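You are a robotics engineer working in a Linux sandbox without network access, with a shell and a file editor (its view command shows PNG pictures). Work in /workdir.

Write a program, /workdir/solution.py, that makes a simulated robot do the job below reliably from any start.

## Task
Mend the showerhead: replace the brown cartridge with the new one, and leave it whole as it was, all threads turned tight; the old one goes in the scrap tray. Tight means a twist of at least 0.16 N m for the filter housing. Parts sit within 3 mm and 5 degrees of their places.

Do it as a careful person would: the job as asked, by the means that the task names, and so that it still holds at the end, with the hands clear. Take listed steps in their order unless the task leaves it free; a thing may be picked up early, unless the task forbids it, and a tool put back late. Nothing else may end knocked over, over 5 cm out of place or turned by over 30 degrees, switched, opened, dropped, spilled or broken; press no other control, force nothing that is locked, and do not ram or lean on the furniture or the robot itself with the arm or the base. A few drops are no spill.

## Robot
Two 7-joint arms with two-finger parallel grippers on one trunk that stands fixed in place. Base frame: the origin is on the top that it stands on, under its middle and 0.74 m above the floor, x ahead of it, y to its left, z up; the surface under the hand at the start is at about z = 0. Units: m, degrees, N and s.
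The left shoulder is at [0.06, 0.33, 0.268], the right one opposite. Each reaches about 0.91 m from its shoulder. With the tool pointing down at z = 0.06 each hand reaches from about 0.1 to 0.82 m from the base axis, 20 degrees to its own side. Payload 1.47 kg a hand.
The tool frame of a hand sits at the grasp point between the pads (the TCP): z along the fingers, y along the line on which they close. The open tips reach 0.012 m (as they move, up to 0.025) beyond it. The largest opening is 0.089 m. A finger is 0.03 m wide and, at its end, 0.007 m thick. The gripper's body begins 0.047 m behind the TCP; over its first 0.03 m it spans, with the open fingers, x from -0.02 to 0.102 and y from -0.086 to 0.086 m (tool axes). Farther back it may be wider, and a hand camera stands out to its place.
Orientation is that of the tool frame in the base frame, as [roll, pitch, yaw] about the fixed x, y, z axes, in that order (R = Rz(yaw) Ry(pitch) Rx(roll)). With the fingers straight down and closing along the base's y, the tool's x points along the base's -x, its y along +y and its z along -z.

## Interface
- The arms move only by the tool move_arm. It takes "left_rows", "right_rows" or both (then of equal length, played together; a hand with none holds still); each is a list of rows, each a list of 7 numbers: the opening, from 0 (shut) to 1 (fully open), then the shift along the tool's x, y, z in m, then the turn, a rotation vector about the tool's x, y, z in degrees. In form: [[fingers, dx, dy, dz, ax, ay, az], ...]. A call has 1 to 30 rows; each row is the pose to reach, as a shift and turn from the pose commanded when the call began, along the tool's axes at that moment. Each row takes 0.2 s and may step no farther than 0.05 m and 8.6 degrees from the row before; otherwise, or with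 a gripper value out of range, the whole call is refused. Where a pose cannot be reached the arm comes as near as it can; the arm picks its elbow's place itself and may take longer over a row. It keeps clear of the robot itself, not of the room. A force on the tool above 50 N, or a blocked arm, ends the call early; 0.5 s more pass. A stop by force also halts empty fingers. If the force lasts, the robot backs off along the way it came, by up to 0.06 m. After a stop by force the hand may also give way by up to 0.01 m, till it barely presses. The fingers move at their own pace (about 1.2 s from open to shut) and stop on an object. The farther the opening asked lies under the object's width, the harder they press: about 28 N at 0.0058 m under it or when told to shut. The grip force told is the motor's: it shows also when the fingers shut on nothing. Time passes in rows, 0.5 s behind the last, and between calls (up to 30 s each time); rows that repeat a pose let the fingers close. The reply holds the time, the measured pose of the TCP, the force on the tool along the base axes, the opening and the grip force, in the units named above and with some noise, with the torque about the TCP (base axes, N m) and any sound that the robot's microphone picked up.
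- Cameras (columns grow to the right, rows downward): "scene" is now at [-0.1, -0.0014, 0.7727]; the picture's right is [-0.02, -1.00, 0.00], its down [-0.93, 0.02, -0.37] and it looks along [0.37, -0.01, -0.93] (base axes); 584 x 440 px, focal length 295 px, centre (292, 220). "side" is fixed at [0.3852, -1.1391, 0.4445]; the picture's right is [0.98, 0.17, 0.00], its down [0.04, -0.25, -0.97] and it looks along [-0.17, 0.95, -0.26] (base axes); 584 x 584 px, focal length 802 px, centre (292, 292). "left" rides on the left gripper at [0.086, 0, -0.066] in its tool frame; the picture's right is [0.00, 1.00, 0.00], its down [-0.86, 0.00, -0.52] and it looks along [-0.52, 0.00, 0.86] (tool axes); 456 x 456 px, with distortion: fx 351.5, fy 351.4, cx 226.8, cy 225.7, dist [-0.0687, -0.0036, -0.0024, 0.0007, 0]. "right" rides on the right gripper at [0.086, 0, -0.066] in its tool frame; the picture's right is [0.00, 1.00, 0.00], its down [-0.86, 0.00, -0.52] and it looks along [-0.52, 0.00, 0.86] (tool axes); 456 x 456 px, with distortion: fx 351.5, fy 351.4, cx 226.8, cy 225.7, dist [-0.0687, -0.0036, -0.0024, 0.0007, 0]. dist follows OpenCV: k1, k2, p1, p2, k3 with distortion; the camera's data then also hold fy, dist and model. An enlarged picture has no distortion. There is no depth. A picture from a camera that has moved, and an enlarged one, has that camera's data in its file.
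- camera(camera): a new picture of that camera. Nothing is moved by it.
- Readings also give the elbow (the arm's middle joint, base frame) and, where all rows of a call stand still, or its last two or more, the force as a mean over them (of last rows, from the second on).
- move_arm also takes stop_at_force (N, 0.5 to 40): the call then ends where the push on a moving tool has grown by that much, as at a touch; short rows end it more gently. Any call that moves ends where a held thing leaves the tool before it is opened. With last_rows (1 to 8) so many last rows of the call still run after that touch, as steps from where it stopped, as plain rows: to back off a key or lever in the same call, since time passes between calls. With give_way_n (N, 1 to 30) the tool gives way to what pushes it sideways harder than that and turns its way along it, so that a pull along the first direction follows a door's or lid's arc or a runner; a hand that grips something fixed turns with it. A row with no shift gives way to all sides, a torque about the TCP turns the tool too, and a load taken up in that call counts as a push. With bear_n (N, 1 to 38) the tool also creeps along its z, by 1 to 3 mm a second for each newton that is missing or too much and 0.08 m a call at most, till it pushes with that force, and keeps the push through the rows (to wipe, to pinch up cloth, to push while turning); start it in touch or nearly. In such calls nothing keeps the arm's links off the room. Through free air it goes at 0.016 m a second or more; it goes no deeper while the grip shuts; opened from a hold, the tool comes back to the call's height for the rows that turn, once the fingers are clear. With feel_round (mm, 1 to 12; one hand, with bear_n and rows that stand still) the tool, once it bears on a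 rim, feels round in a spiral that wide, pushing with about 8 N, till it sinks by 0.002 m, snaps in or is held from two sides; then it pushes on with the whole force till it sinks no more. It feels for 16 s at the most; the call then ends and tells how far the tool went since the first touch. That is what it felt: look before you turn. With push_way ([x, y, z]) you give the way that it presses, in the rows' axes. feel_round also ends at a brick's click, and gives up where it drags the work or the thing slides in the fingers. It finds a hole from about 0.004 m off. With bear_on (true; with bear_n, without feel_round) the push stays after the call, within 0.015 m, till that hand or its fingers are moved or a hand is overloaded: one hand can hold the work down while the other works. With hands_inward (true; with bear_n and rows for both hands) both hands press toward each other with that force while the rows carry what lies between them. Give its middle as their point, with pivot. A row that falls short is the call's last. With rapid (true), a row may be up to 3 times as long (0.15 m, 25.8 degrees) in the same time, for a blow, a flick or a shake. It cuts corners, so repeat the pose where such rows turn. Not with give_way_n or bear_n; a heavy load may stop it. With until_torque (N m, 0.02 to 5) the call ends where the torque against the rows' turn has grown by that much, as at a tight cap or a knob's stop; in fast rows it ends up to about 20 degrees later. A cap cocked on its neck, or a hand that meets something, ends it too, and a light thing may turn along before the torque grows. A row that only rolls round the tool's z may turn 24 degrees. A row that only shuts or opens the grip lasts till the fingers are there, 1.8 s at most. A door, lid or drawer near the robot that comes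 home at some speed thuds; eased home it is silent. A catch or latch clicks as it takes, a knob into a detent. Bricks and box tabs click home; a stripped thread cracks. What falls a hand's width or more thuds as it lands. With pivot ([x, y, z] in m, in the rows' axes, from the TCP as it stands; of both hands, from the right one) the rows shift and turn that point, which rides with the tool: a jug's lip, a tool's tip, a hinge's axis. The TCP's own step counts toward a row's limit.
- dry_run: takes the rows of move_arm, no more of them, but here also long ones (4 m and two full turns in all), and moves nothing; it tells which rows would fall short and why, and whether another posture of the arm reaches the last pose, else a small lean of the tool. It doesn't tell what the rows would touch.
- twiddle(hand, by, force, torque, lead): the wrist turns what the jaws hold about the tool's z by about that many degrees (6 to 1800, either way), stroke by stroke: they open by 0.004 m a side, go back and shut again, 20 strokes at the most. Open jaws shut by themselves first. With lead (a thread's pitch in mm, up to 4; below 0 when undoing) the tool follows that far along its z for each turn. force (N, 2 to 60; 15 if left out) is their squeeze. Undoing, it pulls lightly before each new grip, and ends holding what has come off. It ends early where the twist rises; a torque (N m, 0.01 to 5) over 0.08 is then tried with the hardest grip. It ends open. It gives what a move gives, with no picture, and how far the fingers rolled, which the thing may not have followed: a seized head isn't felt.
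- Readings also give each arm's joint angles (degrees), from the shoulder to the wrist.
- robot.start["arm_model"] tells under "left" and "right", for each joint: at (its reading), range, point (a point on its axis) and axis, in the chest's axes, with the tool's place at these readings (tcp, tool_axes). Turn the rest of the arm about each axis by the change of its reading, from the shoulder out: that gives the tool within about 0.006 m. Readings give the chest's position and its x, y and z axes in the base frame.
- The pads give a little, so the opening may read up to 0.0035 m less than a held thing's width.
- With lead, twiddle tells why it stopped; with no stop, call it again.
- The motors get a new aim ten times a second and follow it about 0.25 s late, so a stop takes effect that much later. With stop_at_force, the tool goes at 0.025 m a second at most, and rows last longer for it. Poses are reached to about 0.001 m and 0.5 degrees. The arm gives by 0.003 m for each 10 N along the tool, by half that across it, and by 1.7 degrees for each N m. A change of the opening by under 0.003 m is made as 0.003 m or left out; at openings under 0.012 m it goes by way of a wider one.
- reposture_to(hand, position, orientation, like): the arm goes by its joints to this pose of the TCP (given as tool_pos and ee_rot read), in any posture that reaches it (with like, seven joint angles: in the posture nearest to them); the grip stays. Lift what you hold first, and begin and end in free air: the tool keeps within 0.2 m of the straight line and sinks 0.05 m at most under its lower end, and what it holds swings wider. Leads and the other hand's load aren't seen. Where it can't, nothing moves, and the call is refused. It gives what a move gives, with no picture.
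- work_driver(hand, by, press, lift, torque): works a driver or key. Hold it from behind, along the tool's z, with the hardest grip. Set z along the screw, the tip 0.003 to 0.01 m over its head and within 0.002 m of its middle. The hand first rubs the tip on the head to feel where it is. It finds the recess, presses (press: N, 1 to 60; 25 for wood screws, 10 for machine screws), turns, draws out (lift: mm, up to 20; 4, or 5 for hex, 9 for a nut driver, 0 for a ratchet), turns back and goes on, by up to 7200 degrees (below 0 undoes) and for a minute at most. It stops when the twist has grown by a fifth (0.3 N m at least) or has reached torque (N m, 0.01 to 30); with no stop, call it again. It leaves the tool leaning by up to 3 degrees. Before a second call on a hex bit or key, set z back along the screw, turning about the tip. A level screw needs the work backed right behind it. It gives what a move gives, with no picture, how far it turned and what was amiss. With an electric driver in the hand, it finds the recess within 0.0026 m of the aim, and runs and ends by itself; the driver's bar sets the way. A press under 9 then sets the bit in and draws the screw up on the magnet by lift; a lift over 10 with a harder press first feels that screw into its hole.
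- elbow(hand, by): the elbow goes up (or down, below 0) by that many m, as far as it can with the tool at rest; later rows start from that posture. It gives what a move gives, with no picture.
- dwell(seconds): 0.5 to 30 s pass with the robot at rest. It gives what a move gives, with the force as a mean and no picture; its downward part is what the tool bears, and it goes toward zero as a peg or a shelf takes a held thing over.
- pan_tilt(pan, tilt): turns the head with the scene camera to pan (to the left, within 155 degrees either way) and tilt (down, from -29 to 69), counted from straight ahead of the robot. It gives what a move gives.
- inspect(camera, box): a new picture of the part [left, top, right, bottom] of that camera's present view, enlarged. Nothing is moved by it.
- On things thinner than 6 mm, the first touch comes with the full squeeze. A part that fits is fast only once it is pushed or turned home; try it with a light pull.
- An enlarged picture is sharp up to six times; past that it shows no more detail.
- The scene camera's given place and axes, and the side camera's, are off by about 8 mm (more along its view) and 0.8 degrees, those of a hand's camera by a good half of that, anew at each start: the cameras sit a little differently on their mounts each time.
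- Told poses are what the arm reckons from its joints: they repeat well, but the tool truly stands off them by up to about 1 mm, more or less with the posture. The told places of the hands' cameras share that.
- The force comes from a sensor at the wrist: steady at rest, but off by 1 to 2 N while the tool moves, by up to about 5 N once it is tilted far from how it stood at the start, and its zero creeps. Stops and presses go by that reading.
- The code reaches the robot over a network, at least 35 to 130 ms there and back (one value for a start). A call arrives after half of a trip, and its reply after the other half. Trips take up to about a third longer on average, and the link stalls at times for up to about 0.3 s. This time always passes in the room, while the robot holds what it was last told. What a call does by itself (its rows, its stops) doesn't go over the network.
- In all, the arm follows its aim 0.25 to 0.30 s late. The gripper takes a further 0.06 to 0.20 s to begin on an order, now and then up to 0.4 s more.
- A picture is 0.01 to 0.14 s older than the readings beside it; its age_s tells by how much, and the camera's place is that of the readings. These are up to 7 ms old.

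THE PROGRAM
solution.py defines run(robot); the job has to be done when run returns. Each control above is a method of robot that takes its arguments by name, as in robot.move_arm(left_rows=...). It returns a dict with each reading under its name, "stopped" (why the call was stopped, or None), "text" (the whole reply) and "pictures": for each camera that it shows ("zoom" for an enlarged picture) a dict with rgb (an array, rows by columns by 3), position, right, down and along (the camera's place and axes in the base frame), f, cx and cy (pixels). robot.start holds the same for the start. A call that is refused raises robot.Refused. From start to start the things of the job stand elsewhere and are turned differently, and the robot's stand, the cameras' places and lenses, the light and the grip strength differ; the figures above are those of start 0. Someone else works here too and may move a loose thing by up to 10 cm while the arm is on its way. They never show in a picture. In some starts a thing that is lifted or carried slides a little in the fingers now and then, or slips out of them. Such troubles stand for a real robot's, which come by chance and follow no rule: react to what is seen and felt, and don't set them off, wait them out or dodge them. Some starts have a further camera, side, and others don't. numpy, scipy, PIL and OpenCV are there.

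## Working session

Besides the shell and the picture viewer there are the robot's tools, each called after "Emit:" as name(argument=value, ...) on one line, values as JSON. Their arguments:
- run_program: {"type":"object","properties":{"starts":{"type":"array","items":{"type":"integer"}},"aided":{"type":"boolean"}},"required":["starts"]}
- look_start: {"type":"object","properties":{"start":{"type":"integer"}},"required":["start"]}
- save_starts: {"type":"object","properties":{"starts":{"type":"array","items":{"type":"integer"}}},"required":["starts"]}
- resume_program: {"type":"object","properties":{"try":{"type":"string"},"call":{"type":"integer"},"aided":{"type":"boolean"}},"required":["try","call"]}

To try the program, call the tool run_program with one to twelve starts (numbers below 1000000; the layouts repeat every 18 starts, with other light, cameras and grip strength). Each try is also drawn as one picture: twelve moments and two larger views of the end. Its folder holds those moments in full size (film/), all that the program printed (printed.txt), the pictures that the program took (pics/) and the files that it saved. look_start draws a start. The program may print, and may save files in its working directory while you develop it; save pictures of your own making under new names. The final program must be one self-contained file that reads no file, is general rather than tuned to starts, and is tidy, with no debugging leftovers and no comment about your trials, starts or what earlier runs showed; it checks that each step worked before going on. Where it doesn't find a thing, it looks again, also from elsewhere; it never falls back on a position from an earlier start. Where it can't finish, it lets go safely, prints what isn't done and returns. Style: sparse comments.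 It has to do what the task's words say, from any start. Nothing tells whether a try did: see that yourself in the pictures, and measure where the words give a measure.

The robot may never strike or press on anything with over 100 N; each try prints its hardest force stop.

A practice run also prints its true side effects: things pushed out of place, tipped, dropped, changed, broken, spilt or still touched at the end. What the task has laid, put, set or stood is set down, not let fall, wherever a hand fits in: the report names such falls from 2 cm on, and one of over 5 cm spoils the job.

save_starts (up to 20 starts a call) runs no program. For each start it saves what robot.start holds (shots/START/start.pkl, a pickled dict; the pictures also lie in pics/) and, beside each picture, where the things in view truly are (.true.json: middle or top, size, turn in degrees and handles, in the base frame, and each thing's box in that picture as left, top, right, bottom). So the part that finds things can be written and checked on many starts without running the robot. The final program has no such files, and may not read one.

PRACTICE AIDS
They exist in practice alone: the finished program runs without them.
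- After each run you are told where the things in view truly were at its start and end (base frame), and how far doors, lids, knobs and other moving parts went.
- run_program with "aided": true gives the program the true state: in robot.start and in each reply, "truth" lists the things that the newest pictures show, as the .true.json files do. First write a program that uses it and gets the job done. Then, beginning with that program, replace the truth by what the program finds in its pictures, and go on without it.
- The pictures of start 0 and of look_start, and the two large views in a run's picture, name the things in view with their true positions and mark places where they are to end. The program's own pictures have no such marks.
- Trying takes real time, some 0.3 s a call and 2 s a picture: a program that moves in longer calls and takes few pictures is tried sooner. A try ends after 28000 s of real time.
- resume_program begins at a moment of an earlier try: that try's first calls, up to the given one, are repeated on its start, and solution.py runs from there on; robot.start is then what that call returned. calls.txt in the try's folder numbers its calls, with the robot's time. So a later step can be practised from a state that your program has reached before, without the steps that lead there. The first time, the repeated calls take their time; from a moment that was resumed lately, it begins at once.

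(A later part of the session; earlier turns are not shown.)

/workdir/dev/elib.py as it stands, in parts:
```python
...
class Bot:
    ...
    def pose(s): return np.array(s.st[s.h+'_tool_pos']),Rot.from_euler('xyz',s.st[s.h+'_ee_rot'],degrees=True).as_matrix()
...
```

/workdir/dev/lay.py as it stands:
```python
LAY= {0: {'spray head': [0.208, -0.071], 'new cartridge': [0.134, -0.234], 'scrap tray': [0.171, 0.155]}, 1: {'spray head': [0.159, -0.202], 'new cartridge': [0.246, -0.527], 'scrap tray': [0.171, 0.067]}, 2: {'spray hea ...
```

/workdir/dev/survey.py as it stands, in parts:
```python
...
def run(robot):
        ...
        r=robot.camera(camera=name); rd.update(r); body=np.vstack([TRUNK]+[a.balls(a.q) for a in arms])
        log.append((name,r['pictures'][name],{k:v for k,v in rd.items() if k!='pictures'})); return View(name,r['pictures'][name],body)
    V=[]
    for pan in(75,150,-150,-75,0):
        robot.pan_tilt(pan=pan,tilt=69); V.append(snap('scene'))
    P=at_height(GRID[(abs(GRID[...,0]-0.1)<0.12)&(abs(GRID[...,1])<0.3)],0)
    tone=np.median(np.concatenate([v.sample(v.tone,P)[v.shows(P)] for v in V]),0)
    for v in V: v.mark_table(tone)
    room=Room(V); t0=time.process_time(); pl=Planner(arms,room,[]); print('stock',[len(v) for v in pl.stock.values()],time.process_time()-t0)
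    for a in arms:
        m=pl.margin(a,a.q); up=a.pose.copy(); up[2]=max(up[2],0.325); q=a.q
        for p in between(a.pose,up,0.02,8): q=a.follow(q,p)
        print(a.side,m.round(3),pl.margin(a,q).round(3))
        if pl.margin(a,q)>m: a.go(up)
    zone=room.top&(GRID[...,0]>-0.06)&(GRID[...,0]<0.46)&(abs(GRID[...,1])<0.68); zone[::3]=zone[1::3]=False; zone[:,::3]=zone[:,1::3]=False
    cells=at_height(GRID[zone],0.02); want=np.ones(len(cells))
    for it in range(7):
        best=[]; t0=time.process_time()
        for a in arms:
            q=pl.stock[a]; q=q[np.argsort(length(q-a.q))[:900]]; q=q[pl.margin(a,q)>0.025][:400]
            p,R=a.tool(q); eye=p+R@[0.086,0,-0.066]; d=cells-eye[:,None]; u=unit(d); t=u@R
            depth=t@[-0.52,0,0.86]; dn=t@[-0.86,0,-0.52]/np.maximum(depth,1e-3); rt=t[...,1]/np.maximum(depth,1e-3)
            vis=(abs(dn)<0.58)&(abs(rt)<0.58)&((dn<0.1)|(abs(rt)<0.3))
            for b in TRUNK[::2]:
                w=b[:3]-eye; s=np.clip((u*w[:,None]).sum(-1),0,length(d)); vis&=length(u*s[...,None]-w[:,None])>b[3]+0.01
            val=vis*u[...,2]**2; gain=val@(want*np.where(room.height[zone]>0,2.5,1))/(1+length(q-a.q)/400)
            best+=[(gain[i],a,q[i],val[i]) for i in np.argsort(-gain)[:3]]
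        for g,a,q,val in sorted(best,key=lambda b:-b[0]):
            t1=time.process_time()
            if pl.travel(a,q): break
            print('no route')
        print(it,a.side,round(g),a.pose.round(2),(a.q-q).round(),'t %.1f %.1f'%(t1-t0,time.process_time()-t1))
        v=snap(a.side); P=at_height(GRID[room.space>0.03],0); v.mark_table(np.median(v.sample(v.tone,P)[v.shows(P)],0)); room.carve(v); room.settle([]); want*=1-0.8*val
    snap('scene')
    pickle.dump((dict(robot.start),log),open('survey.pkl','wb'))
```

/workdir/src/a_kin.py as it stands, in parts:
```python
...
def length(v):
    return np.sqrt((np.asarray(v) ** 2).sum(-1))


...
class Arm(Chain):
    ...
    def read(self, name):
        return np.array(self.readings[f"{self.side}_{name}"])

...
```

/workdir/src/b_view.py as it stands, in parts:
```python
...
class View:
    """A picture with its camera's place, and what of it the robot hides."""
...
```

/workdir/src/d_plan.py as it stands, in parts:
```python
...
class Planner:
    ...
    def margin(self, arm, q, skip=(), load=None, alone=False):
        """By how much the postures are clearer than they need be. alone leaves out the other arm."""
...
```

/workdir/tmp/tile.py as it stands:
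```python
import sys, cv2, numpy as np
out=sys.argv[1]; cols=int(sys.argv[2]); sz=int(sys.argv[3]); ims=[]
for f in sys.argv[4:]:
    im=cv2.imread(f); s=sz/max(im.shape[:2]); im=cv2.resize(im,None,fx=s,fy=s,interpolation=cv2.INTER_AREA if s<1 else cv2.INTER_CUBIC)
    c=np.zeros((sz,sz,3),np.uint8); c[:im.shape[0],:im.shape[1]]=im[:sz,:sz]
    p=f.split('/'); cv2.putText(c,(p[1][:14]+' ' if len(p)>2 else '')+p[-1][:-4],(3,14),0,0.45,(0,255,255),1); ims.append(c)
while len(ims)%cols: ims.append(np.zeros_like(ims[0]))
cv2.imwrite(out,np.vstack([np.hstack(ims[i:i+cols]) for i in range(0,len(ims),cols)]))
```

View /workdir/tmp/t.png

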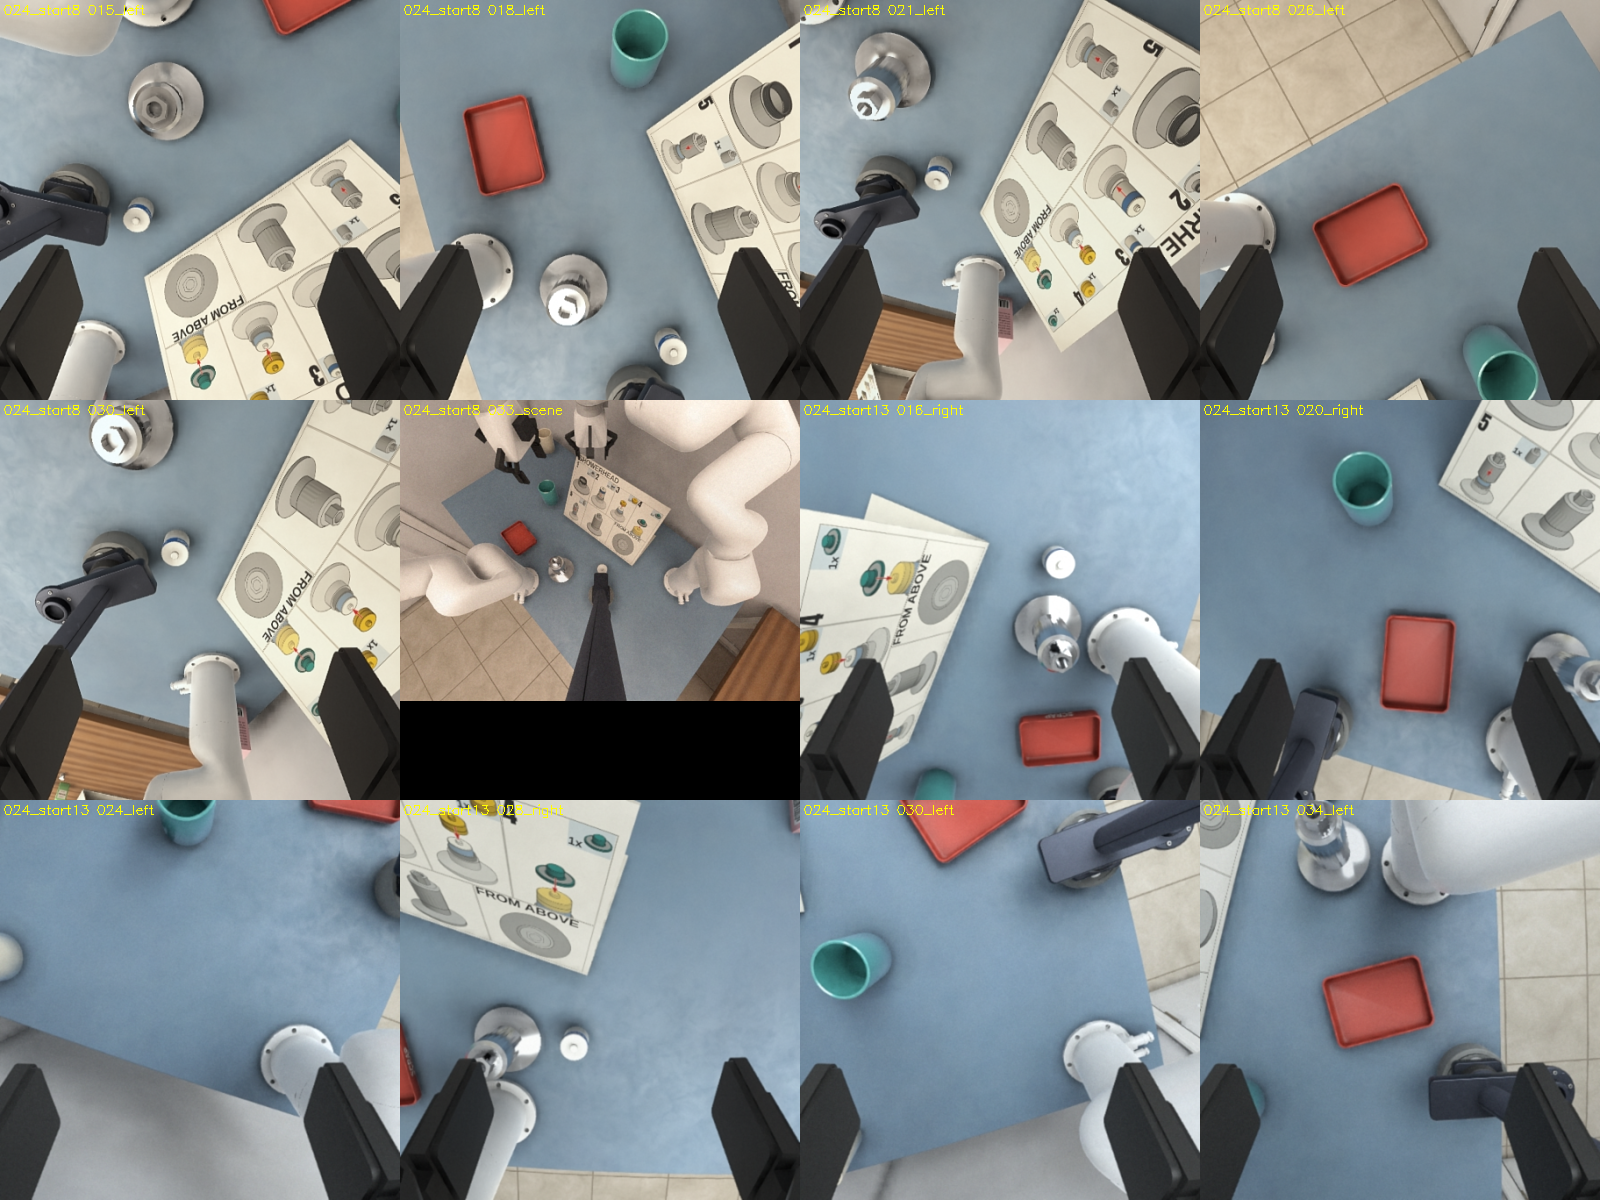

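```bash
cd /workdir && python - <<'E'
import cv2,numpy as np
ims=[]
for f in ['runs/024_start8/pics/026_left.png','runs/024_start13/pics/028_right.png']:
    im=cv2.imread(f)[250:456]; im=(255*(im/255.)**0.5).astype(np.uint8)
    ims.append(cv2.resize(im,None,fx=3,fy=3,interpolation=cv2.INTER_CUBIC))
cv2.imwrite('tmp/t.png',np.vstack(ims))
E
python - <<'E'
s=open('/workdir/dev/survey.py').read()
s=s.replace("want*=1-0.8*val","want*=1-0.8*val; eyes.append(v.place)").replace("want=np.ones(len(cells))","want=np.ones(len(cells)); eyes=[np.array([9,9,9.])]")
s=s.replace("/(1+length(q-a.q)/400)","/(1+length(q-a.q)/500)*np.minimum(1,length(eye[:,None]-np.array(eyes)).min(1)/0.15)")
s=s.replace("print(it,a.side,round(g),a.pose.round(2),(a.q-q).round(),'t %.1f %.1f'%(t1-t0,time.process_time()-t1))","print(a.side[0],round(g),int(abs(a.q-q).max()),end='; ')")
s=s.replace("; print('stock',[len(v) for v in pl.stock.values()],time.process_time()-t0)","").replace("        print(a.side,m.round(3),pl.margin(a,q).round(3))\n","")
open('/workdir/dev/survey.py','w').write(s)
E
cd /workdir && cat src/a_kin.py src/b_view.py src/d_plan.py dev/survey.py > solution.py
```

```text
(no output)
```

View /workdir/tmp/t.png

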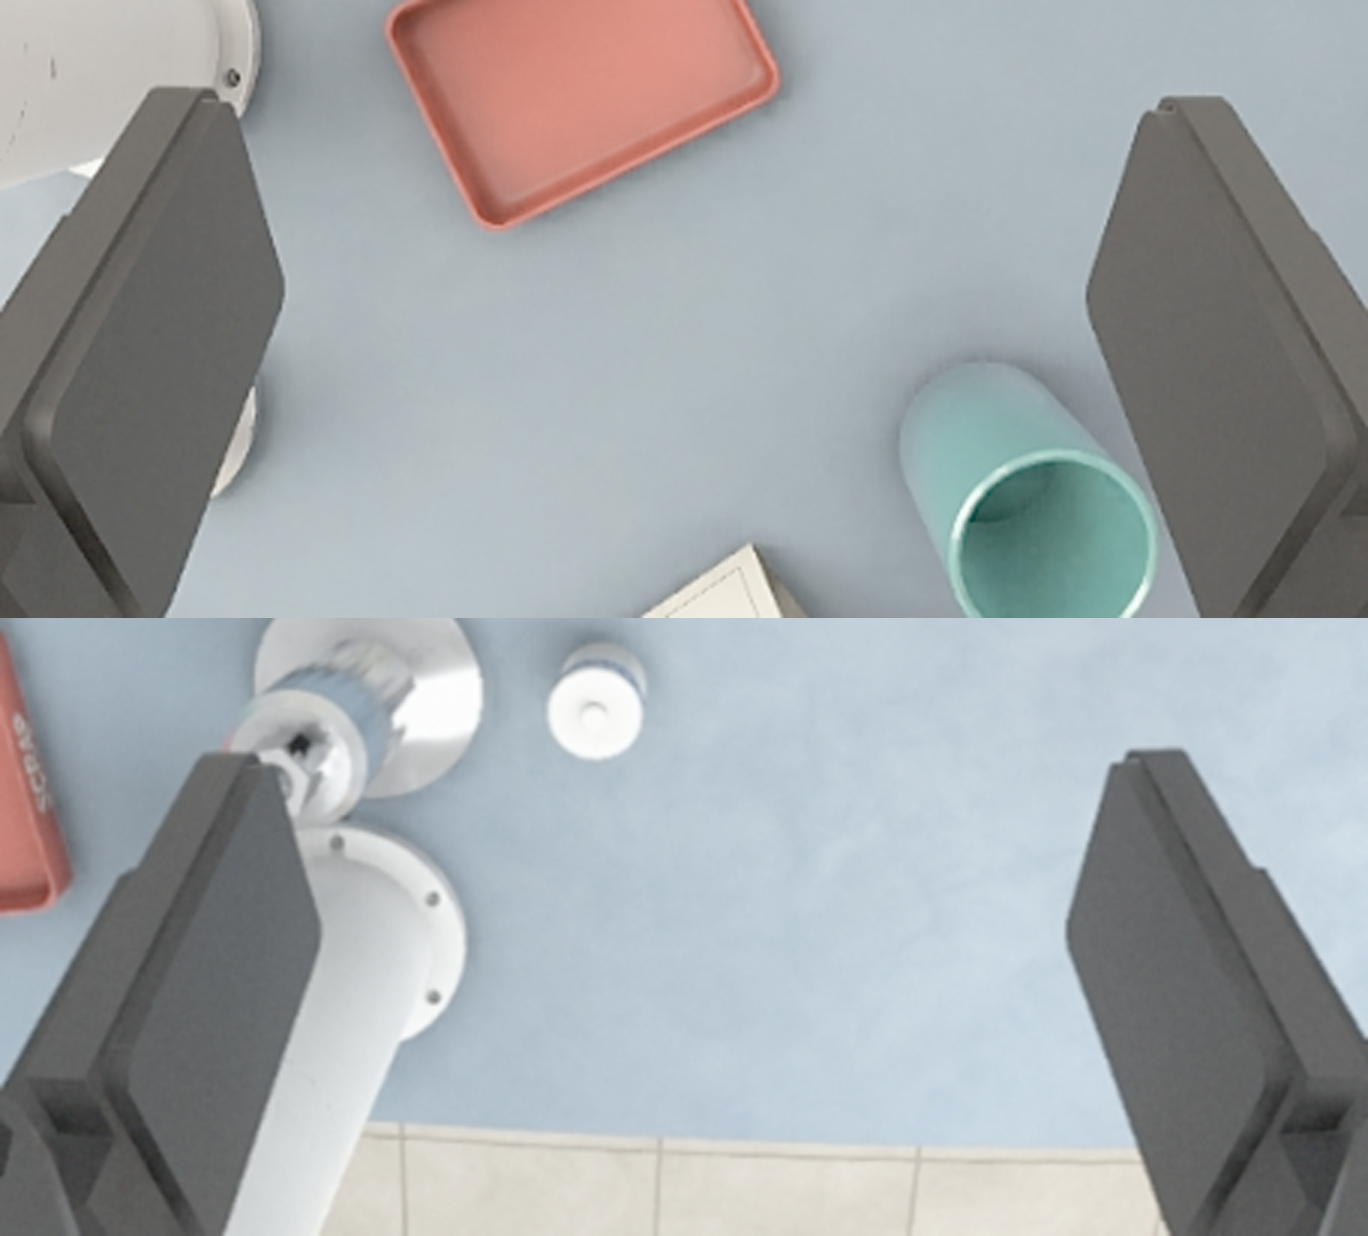

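Emit:
run_program(starts=[0,1,2,3,4,5,6,7,8], aided=true)

```text
start 0: the program ran to its end; ended at 43 s after 34 calls; force stops 0; side effects: none; picture: runs/025_start0/film.png
truly, at the start (base frame, m): spray head middle [0.208, -0.071, 0.028], turned -42.0 degrees; new cartridge middle [0.134, -0.234, 0.027], turned -86.0 degrees; filter housing middle [0.208, -0.071, 0.088], turned -42.0 degrees; scrap tray top [0.171, 0.155, 0.004], turned -120.0 degrees; leaflet middle [0.475, -0.182, 0.133], turned -101.0 degrees; pen pot middle [0.365, 0.13, 0.05], turned -97.0 degrees
truly, at the end (base frame, m): spray head middle [0.208, -0.071, 0.028], turned -42.0 degrees; new cartridge middle [0.134, -0.234, 0.027], turned -86.0 degrees; filter housing middle [0.208, -0.071, 0.088], turned -42.0 degrees; scrap tray top [0.171, 0.155, 0.004], turned -120.0 degrees
r 272 0; l 243 4; l 140 0; r 97 1; r 55 2; l 48 1; r 46 2;

start 1: the program ran to its end; ended at 53 s after 39 calls; force stops 0; side effects: none; picture: runs/025_start1/film.png
truly, at the start (base frame, m): spray head middle [0.159, -0.202, 0.028], turned -75.0 degrees; new cartridge middle [0.246, -0.527, 0.027], turned -54.0 degrees; filter housing middle [0.159, -0.202, 0.088], turned -75.0 degrees; scrap tray top [0.171, 0.067, 0.004], turned -119.0 degrees; pen pot middle [0.365, 0.03, 0.05], turned -97.0 degrees; leaflet middle [0.475, -0.295, 0.133], turned -95.0 degrees; scrap tray middle [0.171, 0.067, 0.011], turned -119.0 degrees
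truly, at the end (base frame, m): spray head middle [0.159, -0.202, 0.028], turned -75.0 degrees; new cartridge middle [0.246, -0.527, 0.027], turned -54.0 degrees; filter housing middle [0.159, -0.202, 0.088], turned -75.0 degrees; scrap tray top [0.171, 0.067, 0.004], turned -119.0 degrees; pen pot middle [0.365, 0.03, 0.05], turned -97.0 degrees
r 307 1; r 193 0; l 92 1; r 68 0; l 38 0; r 33 0; r 21 7;

start 2: the program ran to its end; ended at 38 s after 30 calls; force stops 0; side effects: none; picture: runs/025_start2/film.png
truly, at the start (base frame, m): spray head middle [0.155, 0.225, 0.028], turned -91.0 degrees; new cartridge middle [0.247, 0.025, 0.027], turned -167.0 degrees; filter housing middle [0.155, 0.225, 0.088], turned -91.0 degrees; scrap tray top [0.226, 0.478, 0.004], turned -87.0 degrees; leaflet middle [0.418, 0.227, 0.133], turned -89.0 degrees; pen pot middle [0.365, 0.53, 0.05], turned -97.0 degrees; scrap tray middle [0.226, 0.478, 0.011], turned -87.0 degrees
truly, at the end (base frame, m): spray head middle [0.155, 0.225, 0.028], turned -91.0 degrees; new cartridge middle [0.247, 0.025, 0.027], turned -167.0 degrees; filter housing middle [0.155, 0.225, 0.088], turned -91.0 degrees; scrap tray top [0.226, 0.478, 0.004], turned -87.0 degrees; face tissues box middle [0.585, -0.33, 0.06], turned -81.0 degrees; scrap tray middle [0.226, 0.478, 0.011], turned -87.0 degrees
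l 330 1; l 227 1; l 101 2; r 72 5; l 61 0; r 43 1; l 25 4;

start 3: the program ran to its end; ended at 50 s after 36 calls; force stops 0; side effects: none; picture: runs/025_start3/film.png
truly, at the start (base frame, m): spray head middle [0.109, -0.151, 0.028], turned -122.0 degrees; new cartridge middle [0.254, -0.403, 0.027], turned 122.0 degrees; filter housing middle [0.109, -0.151, 0.088], turned -122.0 degrees; scrap tray top [0.211, 0.051, 0.004], turned -57.0 degrees; pen pot middle [0.365, 0.03, 0.05], turned -97.0 degrees; leaflet middle [0.469, -0.258, 0.133], turned -96.0 degrees; scrap tray middle [0.211, 0.051, 0.011], turned -57.0 degrees
truly, at the end (base frame, m): spray head middle [0.109, -0.151, 0.028], turned -122.0 degrees; new cartridge middle [0.254, -0.403, 0.027], turned 122.0 degrees; filter housing middle [0.109, -0.151, 0.088], turned -122.0 degrees; scrap tray top [0.211, 0.051, 0.004], turned -57.0 degrees; leaflet middle [0.469, -0.258, 0.133], turned -96.0 degrees
r 308 1; r 210 20; l 102 0; r 73 0; r 53 0; r 35 0; r 25 0;

start 4: the program ran to its end; ended at 40 s after 33 calls; force stops 0; side effects: none; picture: runs/025_start4/film.png
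truly, at the start (base frame, m): spray head middle [0.198, 0.268, 0.028], turned -129.0 degrees; new cartridge middle [0.098, 0.121, 0.027], turned -39.0 degrees; filter housing middle [0.198, 0.268, 0.088], turned -129.0 degrees; pen pot middle [0.365, 0.53, 0.05], turned -97.0 degrees; leaflet middle [0.438, 0.2, 0.133], turned -82.0 degrees; scrap tray middle [0.095, 0.516, 0.011], turned -79.0 degrees
truly, at the end (base frame, m): spray head middle [0.198, 0.268, 0.028], turned -129.0 degrees; new cartridge middle [0.098, 0.121, 0.027], turned -39.0 degrees; filter housing middle [0.198, 0.268, 0.088], turned -129.0 degrees; face tissues box middle [0.585, -0.33, 0.06], turned -81.0 degrees; leaflet middle [0.438, 0.2, 0.133], turned -82.0 degrees
l 362 1; l 210 1; r 99 5; l 77 0; r 58 1; l 48 6; l 22 5;

start 5: the program ran to its end; ended at 43 s after 35 calls; force stops 0; side effects: none; picture: runs/025_start5/film.png
truly, at the start (base frame, m): spray head middle [0.049, 0.172, 0.028], turned -120.0 degrees; new cartridge middle [0.154, 0.02, 0.027], turned -168.0 degrees; filter housing middle [0.049, 0.172, 0.088], turned -120.0 degrees; scrap tray top [0.29, 0.368, 0.004], turned -118.0 degrees; pen pot middle [0.421, 0.187, 0.05], turned -142.0 degrees; scrap tray middle [0.29, 0.368, 0.011], turned -118.0 degrees; leaflet middle [0.278, -0.091, 0.133], turned -140.0 degrees; pen pot middle [0.788, 0.244, 0.05], turned -144.0 degrees
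truly, at the end (base frame, m): spray head middle [0.049, 0.172, 0.028], turned -120.0 degrees; new cartridge middle [0.154, 0.02, 0.027], turned -168.0 degrees; filter housing middle [0.049, 0.172, 0.088], turned -120.0 degrees; scrap tray top [0.29, 0.368, 0.004], turned -118.0 degrees; leaflet middle [0.278, -0.091, 0.133], turned -140.0 degrees; pen pot middle [0.421, 0.187, 0.05], turned -142.0 degrees; pen pot middle [0.788, 0.244, 0.05], turned -144.0 degrees
l 308 1; l 199 1; l 151 1; l 93 6; l 39 1; no route
l 29 0; no route
l 21 0;

start 6: the program ran to its end; ended at 50 s after 39 calls; force stops 0; side effects: none; picture: runs/025_start6/film.png
truly, at the start (base frame, m): spray head middle [0.181, -0.111, 0.028], turned -30.0 degrees; new cartridge middle [0.183, -0.36, 0.027], turned -92.0 degrees; filter housing middle [0.181, -0.111, 0.088], turned -30.0 degrees; scrap tray top [0.125, 0.106, 0.004], turned -95.0 degrees; leaflet middle [0.471, -0.222, 0.133], turned -98.0 degrees; pen pot middle [0.365, 0.13, 0.05], turned -97.0 degrees; face tissues box middle [0.585, -0.73, 0.06], turned -81.0 degrees
truly, at the end (base frame, m): spray head middle [0.181, -0.111, 0.028], turned -30.0 degrees; new cartridge middle [0.183, -0.36, 0.027], turned -92.0 degrees; filter housing middle [0.181, -0.111, 0.088], turned -30.0 degrees; scrap tray top [0.125, 0.106, 0.004], turned -95.0 degrees; leaflet middle [0.471, -0.222, 0.133], turned -98.0 degrees; scrap tray middle [0.125, 0.106, 0.011], turned -95.0 degrees
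r 316 1; l 242 0; l 136 4; r 72 0; r 55 0; l 52 0; l 34 17;

start 7: the program ran to its end; ended at 59 s after 43 calls; force stops 0; side effects: none; picture: runs/025_start7/film.png
truly, at the start (base frame, m): spray head middle [0.128, 0.04, 0.028], turned 108.0 degrees; new cartridge middle [0.046, 0.152, 0.027], turned -88.0 degrees; filter housing middle [0.128, 0.04, 0.088], turned 108.0 degrees; scrap tray top [0.079, -0.189, 0.004], turned 87.0 degrees
truly, at the end (base frame, m): spray head middle [0.128, 0.04, 0.028], turned 108.0 degrees; new cartridge middle [0.046, 0.152, 0.027], turned -88.0 degrees; filter housing middle [0.128, 0.04, 0.088], turned 108.0 degrees; scrap tray top [0.079, -0.189, 0.004], turned 87.0 degrees; leaflet middle [-0.184, 0.104, 0.133], turned 91.0 degrees; pen pot middle [-0.115, -0.18, 0.05], turned 83.0 degrees; scrap tray middle [0.079, -0.189, 0.011], turned 87.0 degrees
l 191 0; l 182 1; r 101 4; l 58 0; r 41 2; l 25 1; r 23 2;

start 8: the program ran to its end; ended at 49 s after 36 calls; force stops 0; side effects: none; picture: runs/025_start8/film.png
truly, at the start (base frame, m): spray head middle [0.112, 0.174, 0.028], turned -114.0 degrees; new cartridge middle [0.105, -0.004, 0.027], turned 172.0 degrees; filter housing middle [0.112, 0.174, 0.088], turned -114.0 degrees; scrap tray top [0.267, 0.385, 0.004], turned -138.0 degrees; leaflet middle [0.34, -0.036, 0.133], turned -130.0 degrees; pen pot middle [0.492, 0.258, 0.05], turned -142.0 degrees; scrap tray middle [0.267, 0.385, 0.011], turned -138.0 degrees
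truly, at the end (base frame, m): spray head middle [0.112, 0.174, 0.028], turned -114.0 degrees; new cartridge middle [0.105, -0.004, 0.027], turned 172.0 degrees; filter housing middle [0.112, 0.174, 0.088], turned -114.0 degrees; scrap tray top [0.267, 0.385, 0.004], turned -138.0 degrees; leaflet middle [0.34, -0.036, 0.133], turned -130.0 degrees; pen pot middle [0.492, 0.258, 0.05], turned -142.0 degrees; scrap tray middle [0.267, 0.385, 0.011], turned -138.0 degrees
l 283 1; l 170 1; l 136 2; no route
l 63 0; no route
no route
no route
l 40 5; no route
no route
l 30 0; no route
l 20 0;
```

Emit:
run_program(starts=[9,10,11,12,13,14,15,16,17], aided=true)

```text
start 9: the program ran to its end; ended at 74 s after 41 calls; force stops 0; side effects: none; picture: runs/026_start9/film.png
truly, at the start (base frame, m): spray head middle [0.157, -0.002, 0.028], turned 125.0 degrees; new cartridge middle [0.073, 0.169, 0.027], turned 23.0 degrees; filter housing middle [0.157, -0.002, 0.088], turned 125.0 degrees; scrap tray top [0.034, -0.188, 0.004], turned 90.0 degrees
truly, at the end (base frame, m): spray head middle [0.157, -0.002, 0.028], turned 125.0 degrees; new cartridge middle [0.073, 0.169, 0.027], turned 23.0 degrees; filter housing middle [0.157, -0.002, 0.088], turned 125.0 degrees; scrap tray top [0.034, -0.188, 0.004], turned 90.0 degrees
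l 191 1; l 161 1; r 152 0; no route
no route
no route
l 52 0; no route
no route
r 59 2; l 40 0; r 24 2;

start 10: the program ran to its end; ended at 43 s after 31 calls; force stops 0; side effects: none; picture: runs/026_start10/film.png
truly, at the start (base frame, m): spray head middle [0.187, 0.247, 0.028], turned -71.0 degrees; new cartridge middle [0.276, 0.002, 0.027], turned -178.0 degrees; filter housing middle [0.187, 0.247, 0.088], turned -71.0 degrees; scrap tray top [0.21, 0.478, 0.004], turned -102.0 degrees; pen pot middle [0.365, 0.53, 0.05], turned -97.0 degrees; leaflet middle [0.475, 0.18, 0.133], turned -82.0 degrees; scrap tray middle [0.21, 0.478, 0.011], turned -102.0 degrees
truly, at the end (base frame, m): spray head middle [0.187, 0.247, 0.028], turned -71.0 degrees; new cartridge middle [0.276, 0.002, 0.027], turned -178.0 degrees; filter housing middle [0.187, 0.247, 0.088], turned -71.0 degrees; scrap tray top [0.21, 0.478, 0.004], turned -102.0 degrees; face tissues box middle [0.585, -0.33, 0.06], turned -81.0 degrees; scrap tray middle [0.21, 0.478, 0.011], turned -102.0 degrees
l 314 0; l 191 0; r 98 5; l 70 1; r 53 2; l 40 0; l 27 0;

start 11: the program ran to its end; ended at 48 s after 38 calls; force stops 0; side effects: none; picture: runs/026_start11/film.png
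truly, at the start (base frame, m): spray head middle [0.161, -0.027, 0.028], turned -90.0 degrees; new cartridge middle [0.182, -0.245, 0.027], turned -173.0 degrees; filter housing middle [0.161, -0.027, 0.088], turned -90.0 degrees; scrap tray top [0.227, 0.148, 0.004], turned -90.0 degrees; leaflet middle [0.473, -0.22, 0.133], turned -108.0 degrees; pen pot middle [0.365, 0.13, 0.05], turned -97.0 degrees; scrap tray middle [0.227, 0.148, 0.011], turned -90.0 degrees
truly, at the end (base frame, m): spray head middle [0.161, -0.027, 0.028], turned -90.0 degrees; new cartridge middle [0.182, -0.245, 0.027], turned -173.0 degrees; filter housing middle [0.161, -0.027, 0.088], turned -90.0 degrees; scrap tray top [0.227, 0.148, 0.004], turned -90.0 degrees; pen pot middle [0.365, 0.13, 0.05], turned -97.0 degrees; scrap tray middle [0.227, 0.148, 0.011], turned -90.0 degrees; pen pot middle [0.585, 0.43, 0.05], turned -99.0 degrees
r 259 0; l 237 0; l 163 3; l 70 14; r 56 0; r 29 0; l 28 1;

start 12: the program ran to its end; ended at 44 s after 35 calls; force stops 0; side effects: none; picture: runs/026_start12/film.png
truly, at the start (base frame, m): spray head middle [0.123, 0.178, 0.028], turned -9.0 degrees; new cartridge middle [0.248, 0.201, 0.027], turned -72.0 degrees; filter housing middle [0.123, 0.178, 0.088], turned -9.0 degrees; scrap tray top [0.204, 0.461, 0.004], turned -130.0 degrees; leaflet middle [0.439, 0.206, 0.133], turned -97.0 degrees; pen pot middle [0.365, 0.53, 0.05], turned -97.0 degrees; scrap tray middle [0.204, 0.461, 0.011], turned -130.0 degrees
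truly, at the end (base frame, m): spray head middle [0.123, 0.178, 0.028], turned -9.0 degrees; new cartridge middle [0.248, 0.201, 0.027], turned -72.0 degrees; filter housing middle [0.123, 0.178, 0.088], turned -9.0 degrees; scrap tray top [0.204, 0.461, 0.004], turned -130.0 degrees; pen pot middle [0.365, 0.53, 0.05], turned -97.0 degrees; scrap tray middle [0.204, 0.461, 0.011], turned -130.0 degrees
l 318 2; l 164 1; r 132 4; r 67 2; l 56 1; r 42 4; r 23 4;

start 13: the program ran to its end; ended at 52 s after 38 calls; force stops 0; side effects: none; picture: runs/026_start13/film.png
truly, at the start (base frame, m): spray head middle [0.195, -0.346, 0.028], turned -107.0 degrees; new cartridge middle [0.2, -0.459, 0.027], turned -6.0 degrees; filter housing middle [0.195, -0.346, 0.088], turned -107.0 degrees; scrap tray top [0.136, -0.121, 0.004], turned 12.0 degrees; pen pot middle [0.365, 0.03, 0.05], turned -97.0 degrees; leaflet middle [0.459, -0.3, 0.133], turned -107.0 degrees
truly, at the end (base frame, m): spray head middle [0.195, -0.346, 0.028], turned -107.0 degrees; new cartridge middle [0.2, -0.459, 0.027], turned -6.0 degrees; filter housing middle [0.195, -0.346, 0.088], turned -107.0 degrees; scrap tray top [0.136, -0.121, 0.004], turned 12.0 degrees; pen pot middle [0.365, 0.03, 0.05], turned -97.0 degrees; pen pot middle [0.585, 0.33, 0.05], turned -99.0 degrees
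r 328 0; r 191 0; l 116 0; r 77 0; r 46 3; r 37 10; l 26 0;

start 14: the program ran to its end; ended at 43 s after 32 calls; force stops 0; side effects: none; picture: runs/026_start14/film.png
truly, at the start (base frame, m): spray head middle [0.207, 0.291, 0.028], turned -72.0 degrees; new cartridge middle [0.241, 0.042, 0.027], turned 40.0 degrees; filter housing middle [0.207, 0.291, 0.088], turned -72.0 degrees; scrap tray top [0.109, 0.541, 0.004], turned -84.0 degrees; leaflet middle [0.434, 0.245, 0.133], turned -89.0 degrees; scrap tray middle [0.109, 0.541, 0.011], turned -84.0 degrees; pen pot middle [0.365, 0.53, 0.05], turned -97.0 degrees
truly, at the end (base frame, m): spray head middle [0.207, 0.291, 0.028], turned -72.0 degrees; new cartridge middle [0.241, 0.042, 0.027], turned 40.0 degrees; filter housing middle [0.207, 0.291, 0.088], turned -72.0 degrees; scrap tray top [0.109, 0.541, 0.004], turned -84.0 degrees; face tissues box middle [0.585, -0.33, 0.06], turned -81.0 degrees; leaflet middle [0.434, 0.245, 0.133], turned -89.0 degrees
l 345 1; l 201 1; r 97 4; l 76 0; r 62 2; l 48 6; l 21 5;

start 15: the program ran to its end; ended at 44 s after 34 calls; force stops 0; side effects: none; picture: runs/026_start15/film.png
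truly, at the start (base frame, m): spray head middle [0.169, 0.213, 0.028], turned -11.0 degrees; new cartridge middle [0.177, -0.042, 0.027], turned 136.0 degrees; filter housing middle [0.169, 0.213, 0.088], turned -11.0 degrees; scrap tray top [0.103, 0.554, 0.004], turned -59.0 degrees; leaflet middle [0.398, 0.243, 0.133], turned -80.0 degrees; pen pot middle [0.365, 0.53, 0.05], turned -97.0 degrees
truly, at the end (base frame, m): spray head middle [0.169, 0.213, 0.028], turned -11.0 degrees; new cartridge middle [0.177, -0.042, 0.027], turned 136.0 degrees; filter housing middle [0.169, 0.213, 0.088], turned -11.0 degrees; scrap tray top [0.103, 0.554, 0.004], turned -59.0 degrees; face tissues box middle [0.585, -0.33, 0.06], turned -81.0 degrees; scrap tray middle [0.103, 0.554, 0.011], turned -59.0 degrees
l 361 1; l 224 1; r 96 4; l 80 0; l 50 0; l 33 1; r 32 0;

start 16: the program ran to its end; ended at 40 s after 31 calls; force stops 0; side effects: none; picture: runs/026_start16/film.png
truly, at the start (base frame, m): spray head middle [0.214, 0.213, 0.028], turned -123.0 degrees; new cartridge middle [0.158, -0.033, 0.027], turned -68.0 degrees; filter housing middle [0.214, 0.213, 0.088], turned -123.0 degrees; pen pot middle [0.365, 0.53, 0.05], turned -97.0 degrees; leaflet middle [0.461, 0.244, 0.133], turned -91.0 degrees; scrap tray middle [0.181, 0.484, 0.011], turned -65.0 degrees; pen pot middle [0.585, 0.83, 0.05], turned -99.0 degrees
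truly, at the end (base frame, m): spray head middle [0.214, 0.213, 0.028], turned -123.0 degrees; new cartridge middle [0.158, -0.033, 0.027], turned -68.0 degrees; filter housing middle [0.214, 0.213, 0.088], turned -123.0 degrees; scrap tray top [0.181, 0.484, 0.004], turned -65.0 degrees; face tissues box middle [0.585, -0.33, 0.06], turned -81.0 degrees; leaflet middle [0.461, 0.244, 0.133], turned -91.0 degrees
l 322 0; l 198 0; r 99 4; l 70 1; r 56 2; l 45 1; l 20 1;

start 17: the program ran to its end; ended at 48 s after 36 calls; force stops 0; side effects: none; picture: runs/026_start17/film.png
truly, at the start (base frame, m): spray head middle [0.079, 0.144, 0.028], turned -123.0 degrees; new cartridge middle [0.216, 0.087, 0.027], turned 152.0 degrees; filter housing middle [0.079, 0.144, 0.088], turned -123.0 degrees; scrap tray top [0.219, 0.329, 0.004], turned -38.0 degrees; leaflet middle [0.474, 0.186, 0.133], turned -89.0 degrees; pen pot middle [0.365, 0.53, 0.05], turned -97.0 degrees; scrap tray middle [0.219, 0.329, 0.011], turned -38.0 degrees
truly, at the end (base frame, m): spray head middle [0.079, 0.144, 0.028], turned -123.0 degrees; new cartridge middle [0.216, 0.087, 0.027], turned 152.0 degrees; filter housing middle [0.079, 0.144, 0.088], turned -123.0 degrees; scrap tray top [0.219, 0.329, 0.004], turned -38.0 degrees; face tissues box middle [0.585, -0.33, 0.06], turned -81.0 degrees
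l 320 1; l 216 1; r 107 4; l 71 0; l 49 6; r 46 0; l 25 0;
```

```bash
cd /workdir && for i in 0 1 2 3 4 5 6 7 8; do cp runs/025_start$i/survey.pkl data/survey$i.pkl; done; for i in 9 10 11 12 13 14 15 16 17; do cp runs/026_start$i/survey.pkl data/survey$i.pkl; done; du -sh data runs; df -h /workdir | tail -1
cat > dev/load.py <<'E'
import pickle,sys,numpy as np,glob
sys.path.insert(0,'/workdir/dev')
from lay import LAY
np.set_printoptions(precision=4,suppress=True,linewidth=170)
def source(g,names=None):
    for f in sorted(glob.glob('/workdir/src/*.py')):
        if names is None or f.split('/')[-1][0] in names: exec(compile(open(f).read(),f,'exec'),g)
class Fake:
    def __init__(s,start): s.start=start
def survey(n):
    return pickle.load(open(f'/workdir/data/survey{n}.pkl','rb'))
E
cat > tmp/t1.py <<'E'
import sys; sys.path.insert(0,'dev')
from load import *
source(globals(),'ab')
ims=[]
for n in range(18):
    st,log=survey(n)
    for s in('left','right'):
        P=[st['pictures'][s]]+[p for c,p,r in log if c==s]
        V=[View(s,p,np.zeros((0,4))) for p in P]
        fl=[np.median(v.rgb[400:440,:20].mean(-1)) for v in V]; md=[np.median(v.rgb.mean(-1)) for v in V]
        print(n,s[0],round(P[0]['f'],1),np.int32(fl),np.int32(md),end=' | ' if s=='left' else '\n')
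        m=np.mean([v.rgb.max(-1)<0.62*np.median(v.rgb.max(-1)) for v in V],0)
        ims.append(np.uint8(255*m[240:]))
cv2.imwrite('tmp/t.png',cv2.resize(np.vstack([np.hstack(ims[i:i+6]) for i in range(0,36,6)]),None,fx=0.55,fy=0.55,interpolation=cv2.INTER_AREA))
E
python tmp/t1.py
```

```text
366M	data
845M	runs
/dev/vda        252G  2.7G   79G   4% /
0 l 351.5 [19 24 32 18] [108 102 121 110] | 0 r 351.5 [42 45 55 51 35] [136 132 140 116 140]
1 l 351.5 [19 22 23] [107 122 151] | 1 r 351.5 [32 35 29 31 21 41] [139 144 132 142 135 162]
2 l 351.5 [24 29 24 22 25 28] [124 135 142 157 131 140] | 2 r 351.5 [37 49 45] [136 134 133]
3 l 351.5 [39 38] [137 140] | 3 r 351.5 [41 46 42 42 38 32 40] [153 155 127 156 143 110 165]
4 l 351.5 [28 32 25 28 21 22] [107 132 134 127 147 135] | 4 r 351.5 [17 26 20] [143 137 136]
5 l 351.5 [54 48 37 42 44 42 45 45] [157 144 138 154 162 134 140 177] | 5 r 351.5 [47] [132]
6 l 351.5 [24 39 37 31 31] [ 99 110 120 116 124] | 6 r 351.5 [33 39 39 31] [129 135 141 121]
7 l 351.5 [24 38 30 42 27] [148 132 132 144 145] | 7 r 351.5 [22 21 29 22] [155 129 129 111]
8 l 351.5 [40 43 36 34 33 31 33 36] [141 143 141 162 119 159 140 154] | 8 r 351.5 [33] [121]
9 l 351.5 [10 18 25 30 14] [121 116 127 136 123] | 9 r 351.5 [23 28 28 26] [149 133 126 135]
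10 l 351.5 [55 58 57 63 49 56] [154 168 190 172 170 186] | 10 r 351.5 [36 41 45] [137 143 159]
11 l 351.5 [45 50 55 49 35] [139 153 149 121 133] | 11 r 351.5 [29 32 27 40] [140 123 145 126]
12 l 351.5 [25 28 34 30] [ 87 114  93 102] | 12 r 351.5 [31 36 37 40 37] [120 121 119 124 123]
13 l 351.5 [36 49 43] [127 141 140] | 13 r 351.5 [51 31 25 25 44 33] [165 165 129 168 134 151]
14 l 351.5 [37 31 27 27 21 24] [158 150 150 154 180 169] | 14 r 351.5 [13 27 23] [126 138 145]
15 l 351.5 [35 38 33 25 26 31] [102 108 113  94 117  99] | 15 r 351.5 [28 34 36] [130 118 133]
16 l 351.5 [31 42 40 29 24 32] [114 131 140 114 150 156] | 16 r 351.5 [33 34 42] [133 129 151]
17 l 351.5 [45 46 49 40 34 46] [126 123 153 127 143 140] | 17 r 351.5 [20 26 27] [136 128 146]
```

View /workdir/tmp/t.png

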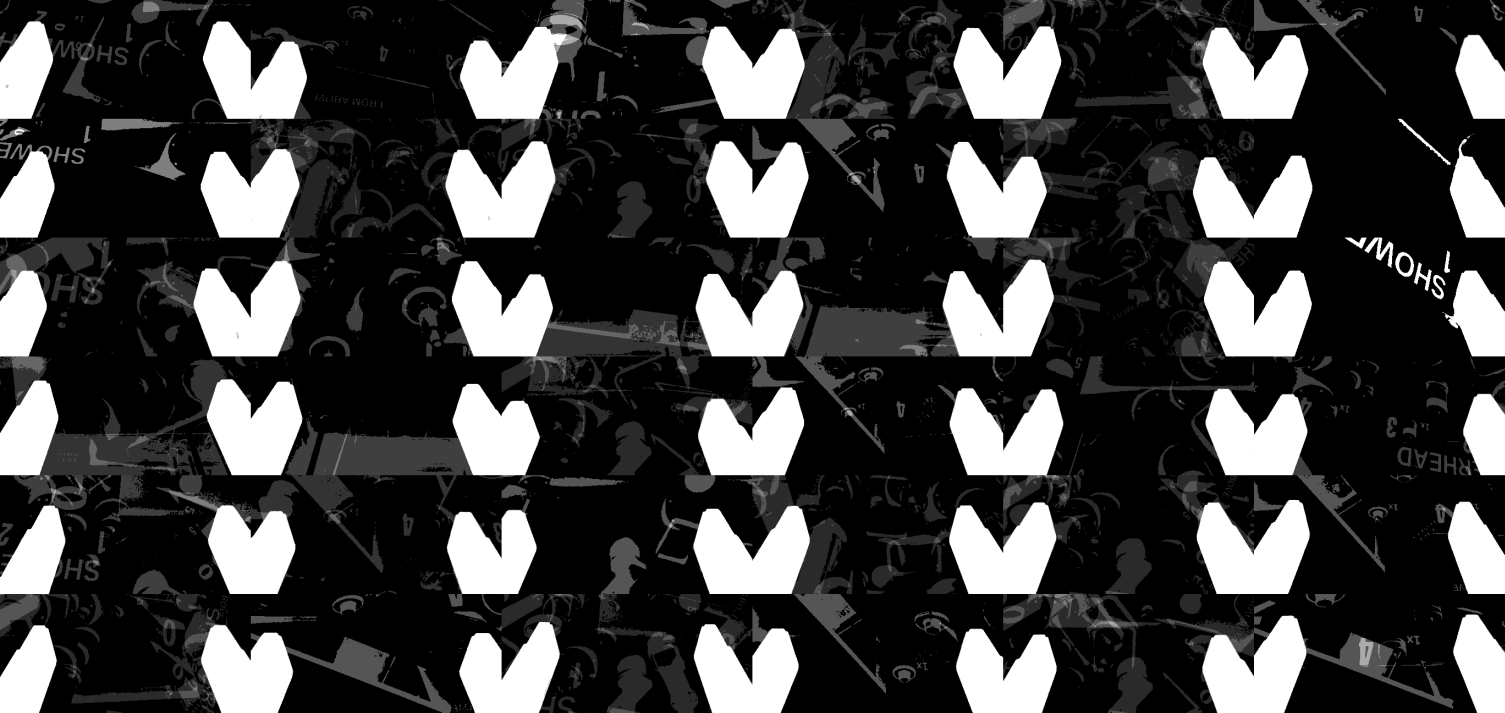

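```bash
cd /workdir && for d in runs/0{08,09,10,11,12,13,14,15,16,17,18,19,20}*; do echo $d $(ls $d/pics 2>/dev/null| grep -E '(left|right).png' | tr '\n' ' '); done | cut -c1-220
```

```text
runs/008_start0 109_left.png 117_left.png 123_left.png 125_left.png 134_left.png 145_left.png 153_left.png 155_left.png 160_left.png 164_left.png
runs/009_start0 000_left.png 000_right.png
runs/010_start0 127_left.png
runs/011_start0 146_right.png 147_left.png
runs/012_start0 202_left.png 206_left.png 210_left.png 214_left.png 222_left.png 224_left.png 230_left.png 248_left.png
runs/013_start0
runs/014_start0 210_left.png 214_left.png 218_left.png 232_left.png
runs/015_start0 218_left.png 223_left.png 226_left.png 241_left.png
runs/016_start0 242_left.png 253_left.png 255_left.png 261_left.png 308_left.png 311_left.png
runs/017_start0 312_left.png 320_left.png 322_left.png 339_left.png
runs/018_start0
runs/019_start0 482_left.png
runs/020_start0 556_left.png
```

```bash
cd /workdir && python tmp/tile.py tmp/t.png 5 320 runs/008_start0/pics/{109,117,123,125,134,145,153,155,160,164}_left.png runs/011_start0/pics/146_right.png runs/011_start0/pics/147_left.png runs/012_start0/pics/{202,206,222,230}_left.png runs/016_start0/pics/{242,255,308}_left.png runs/019_start0/pics/482_left.png
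```

```text
(no output)
```

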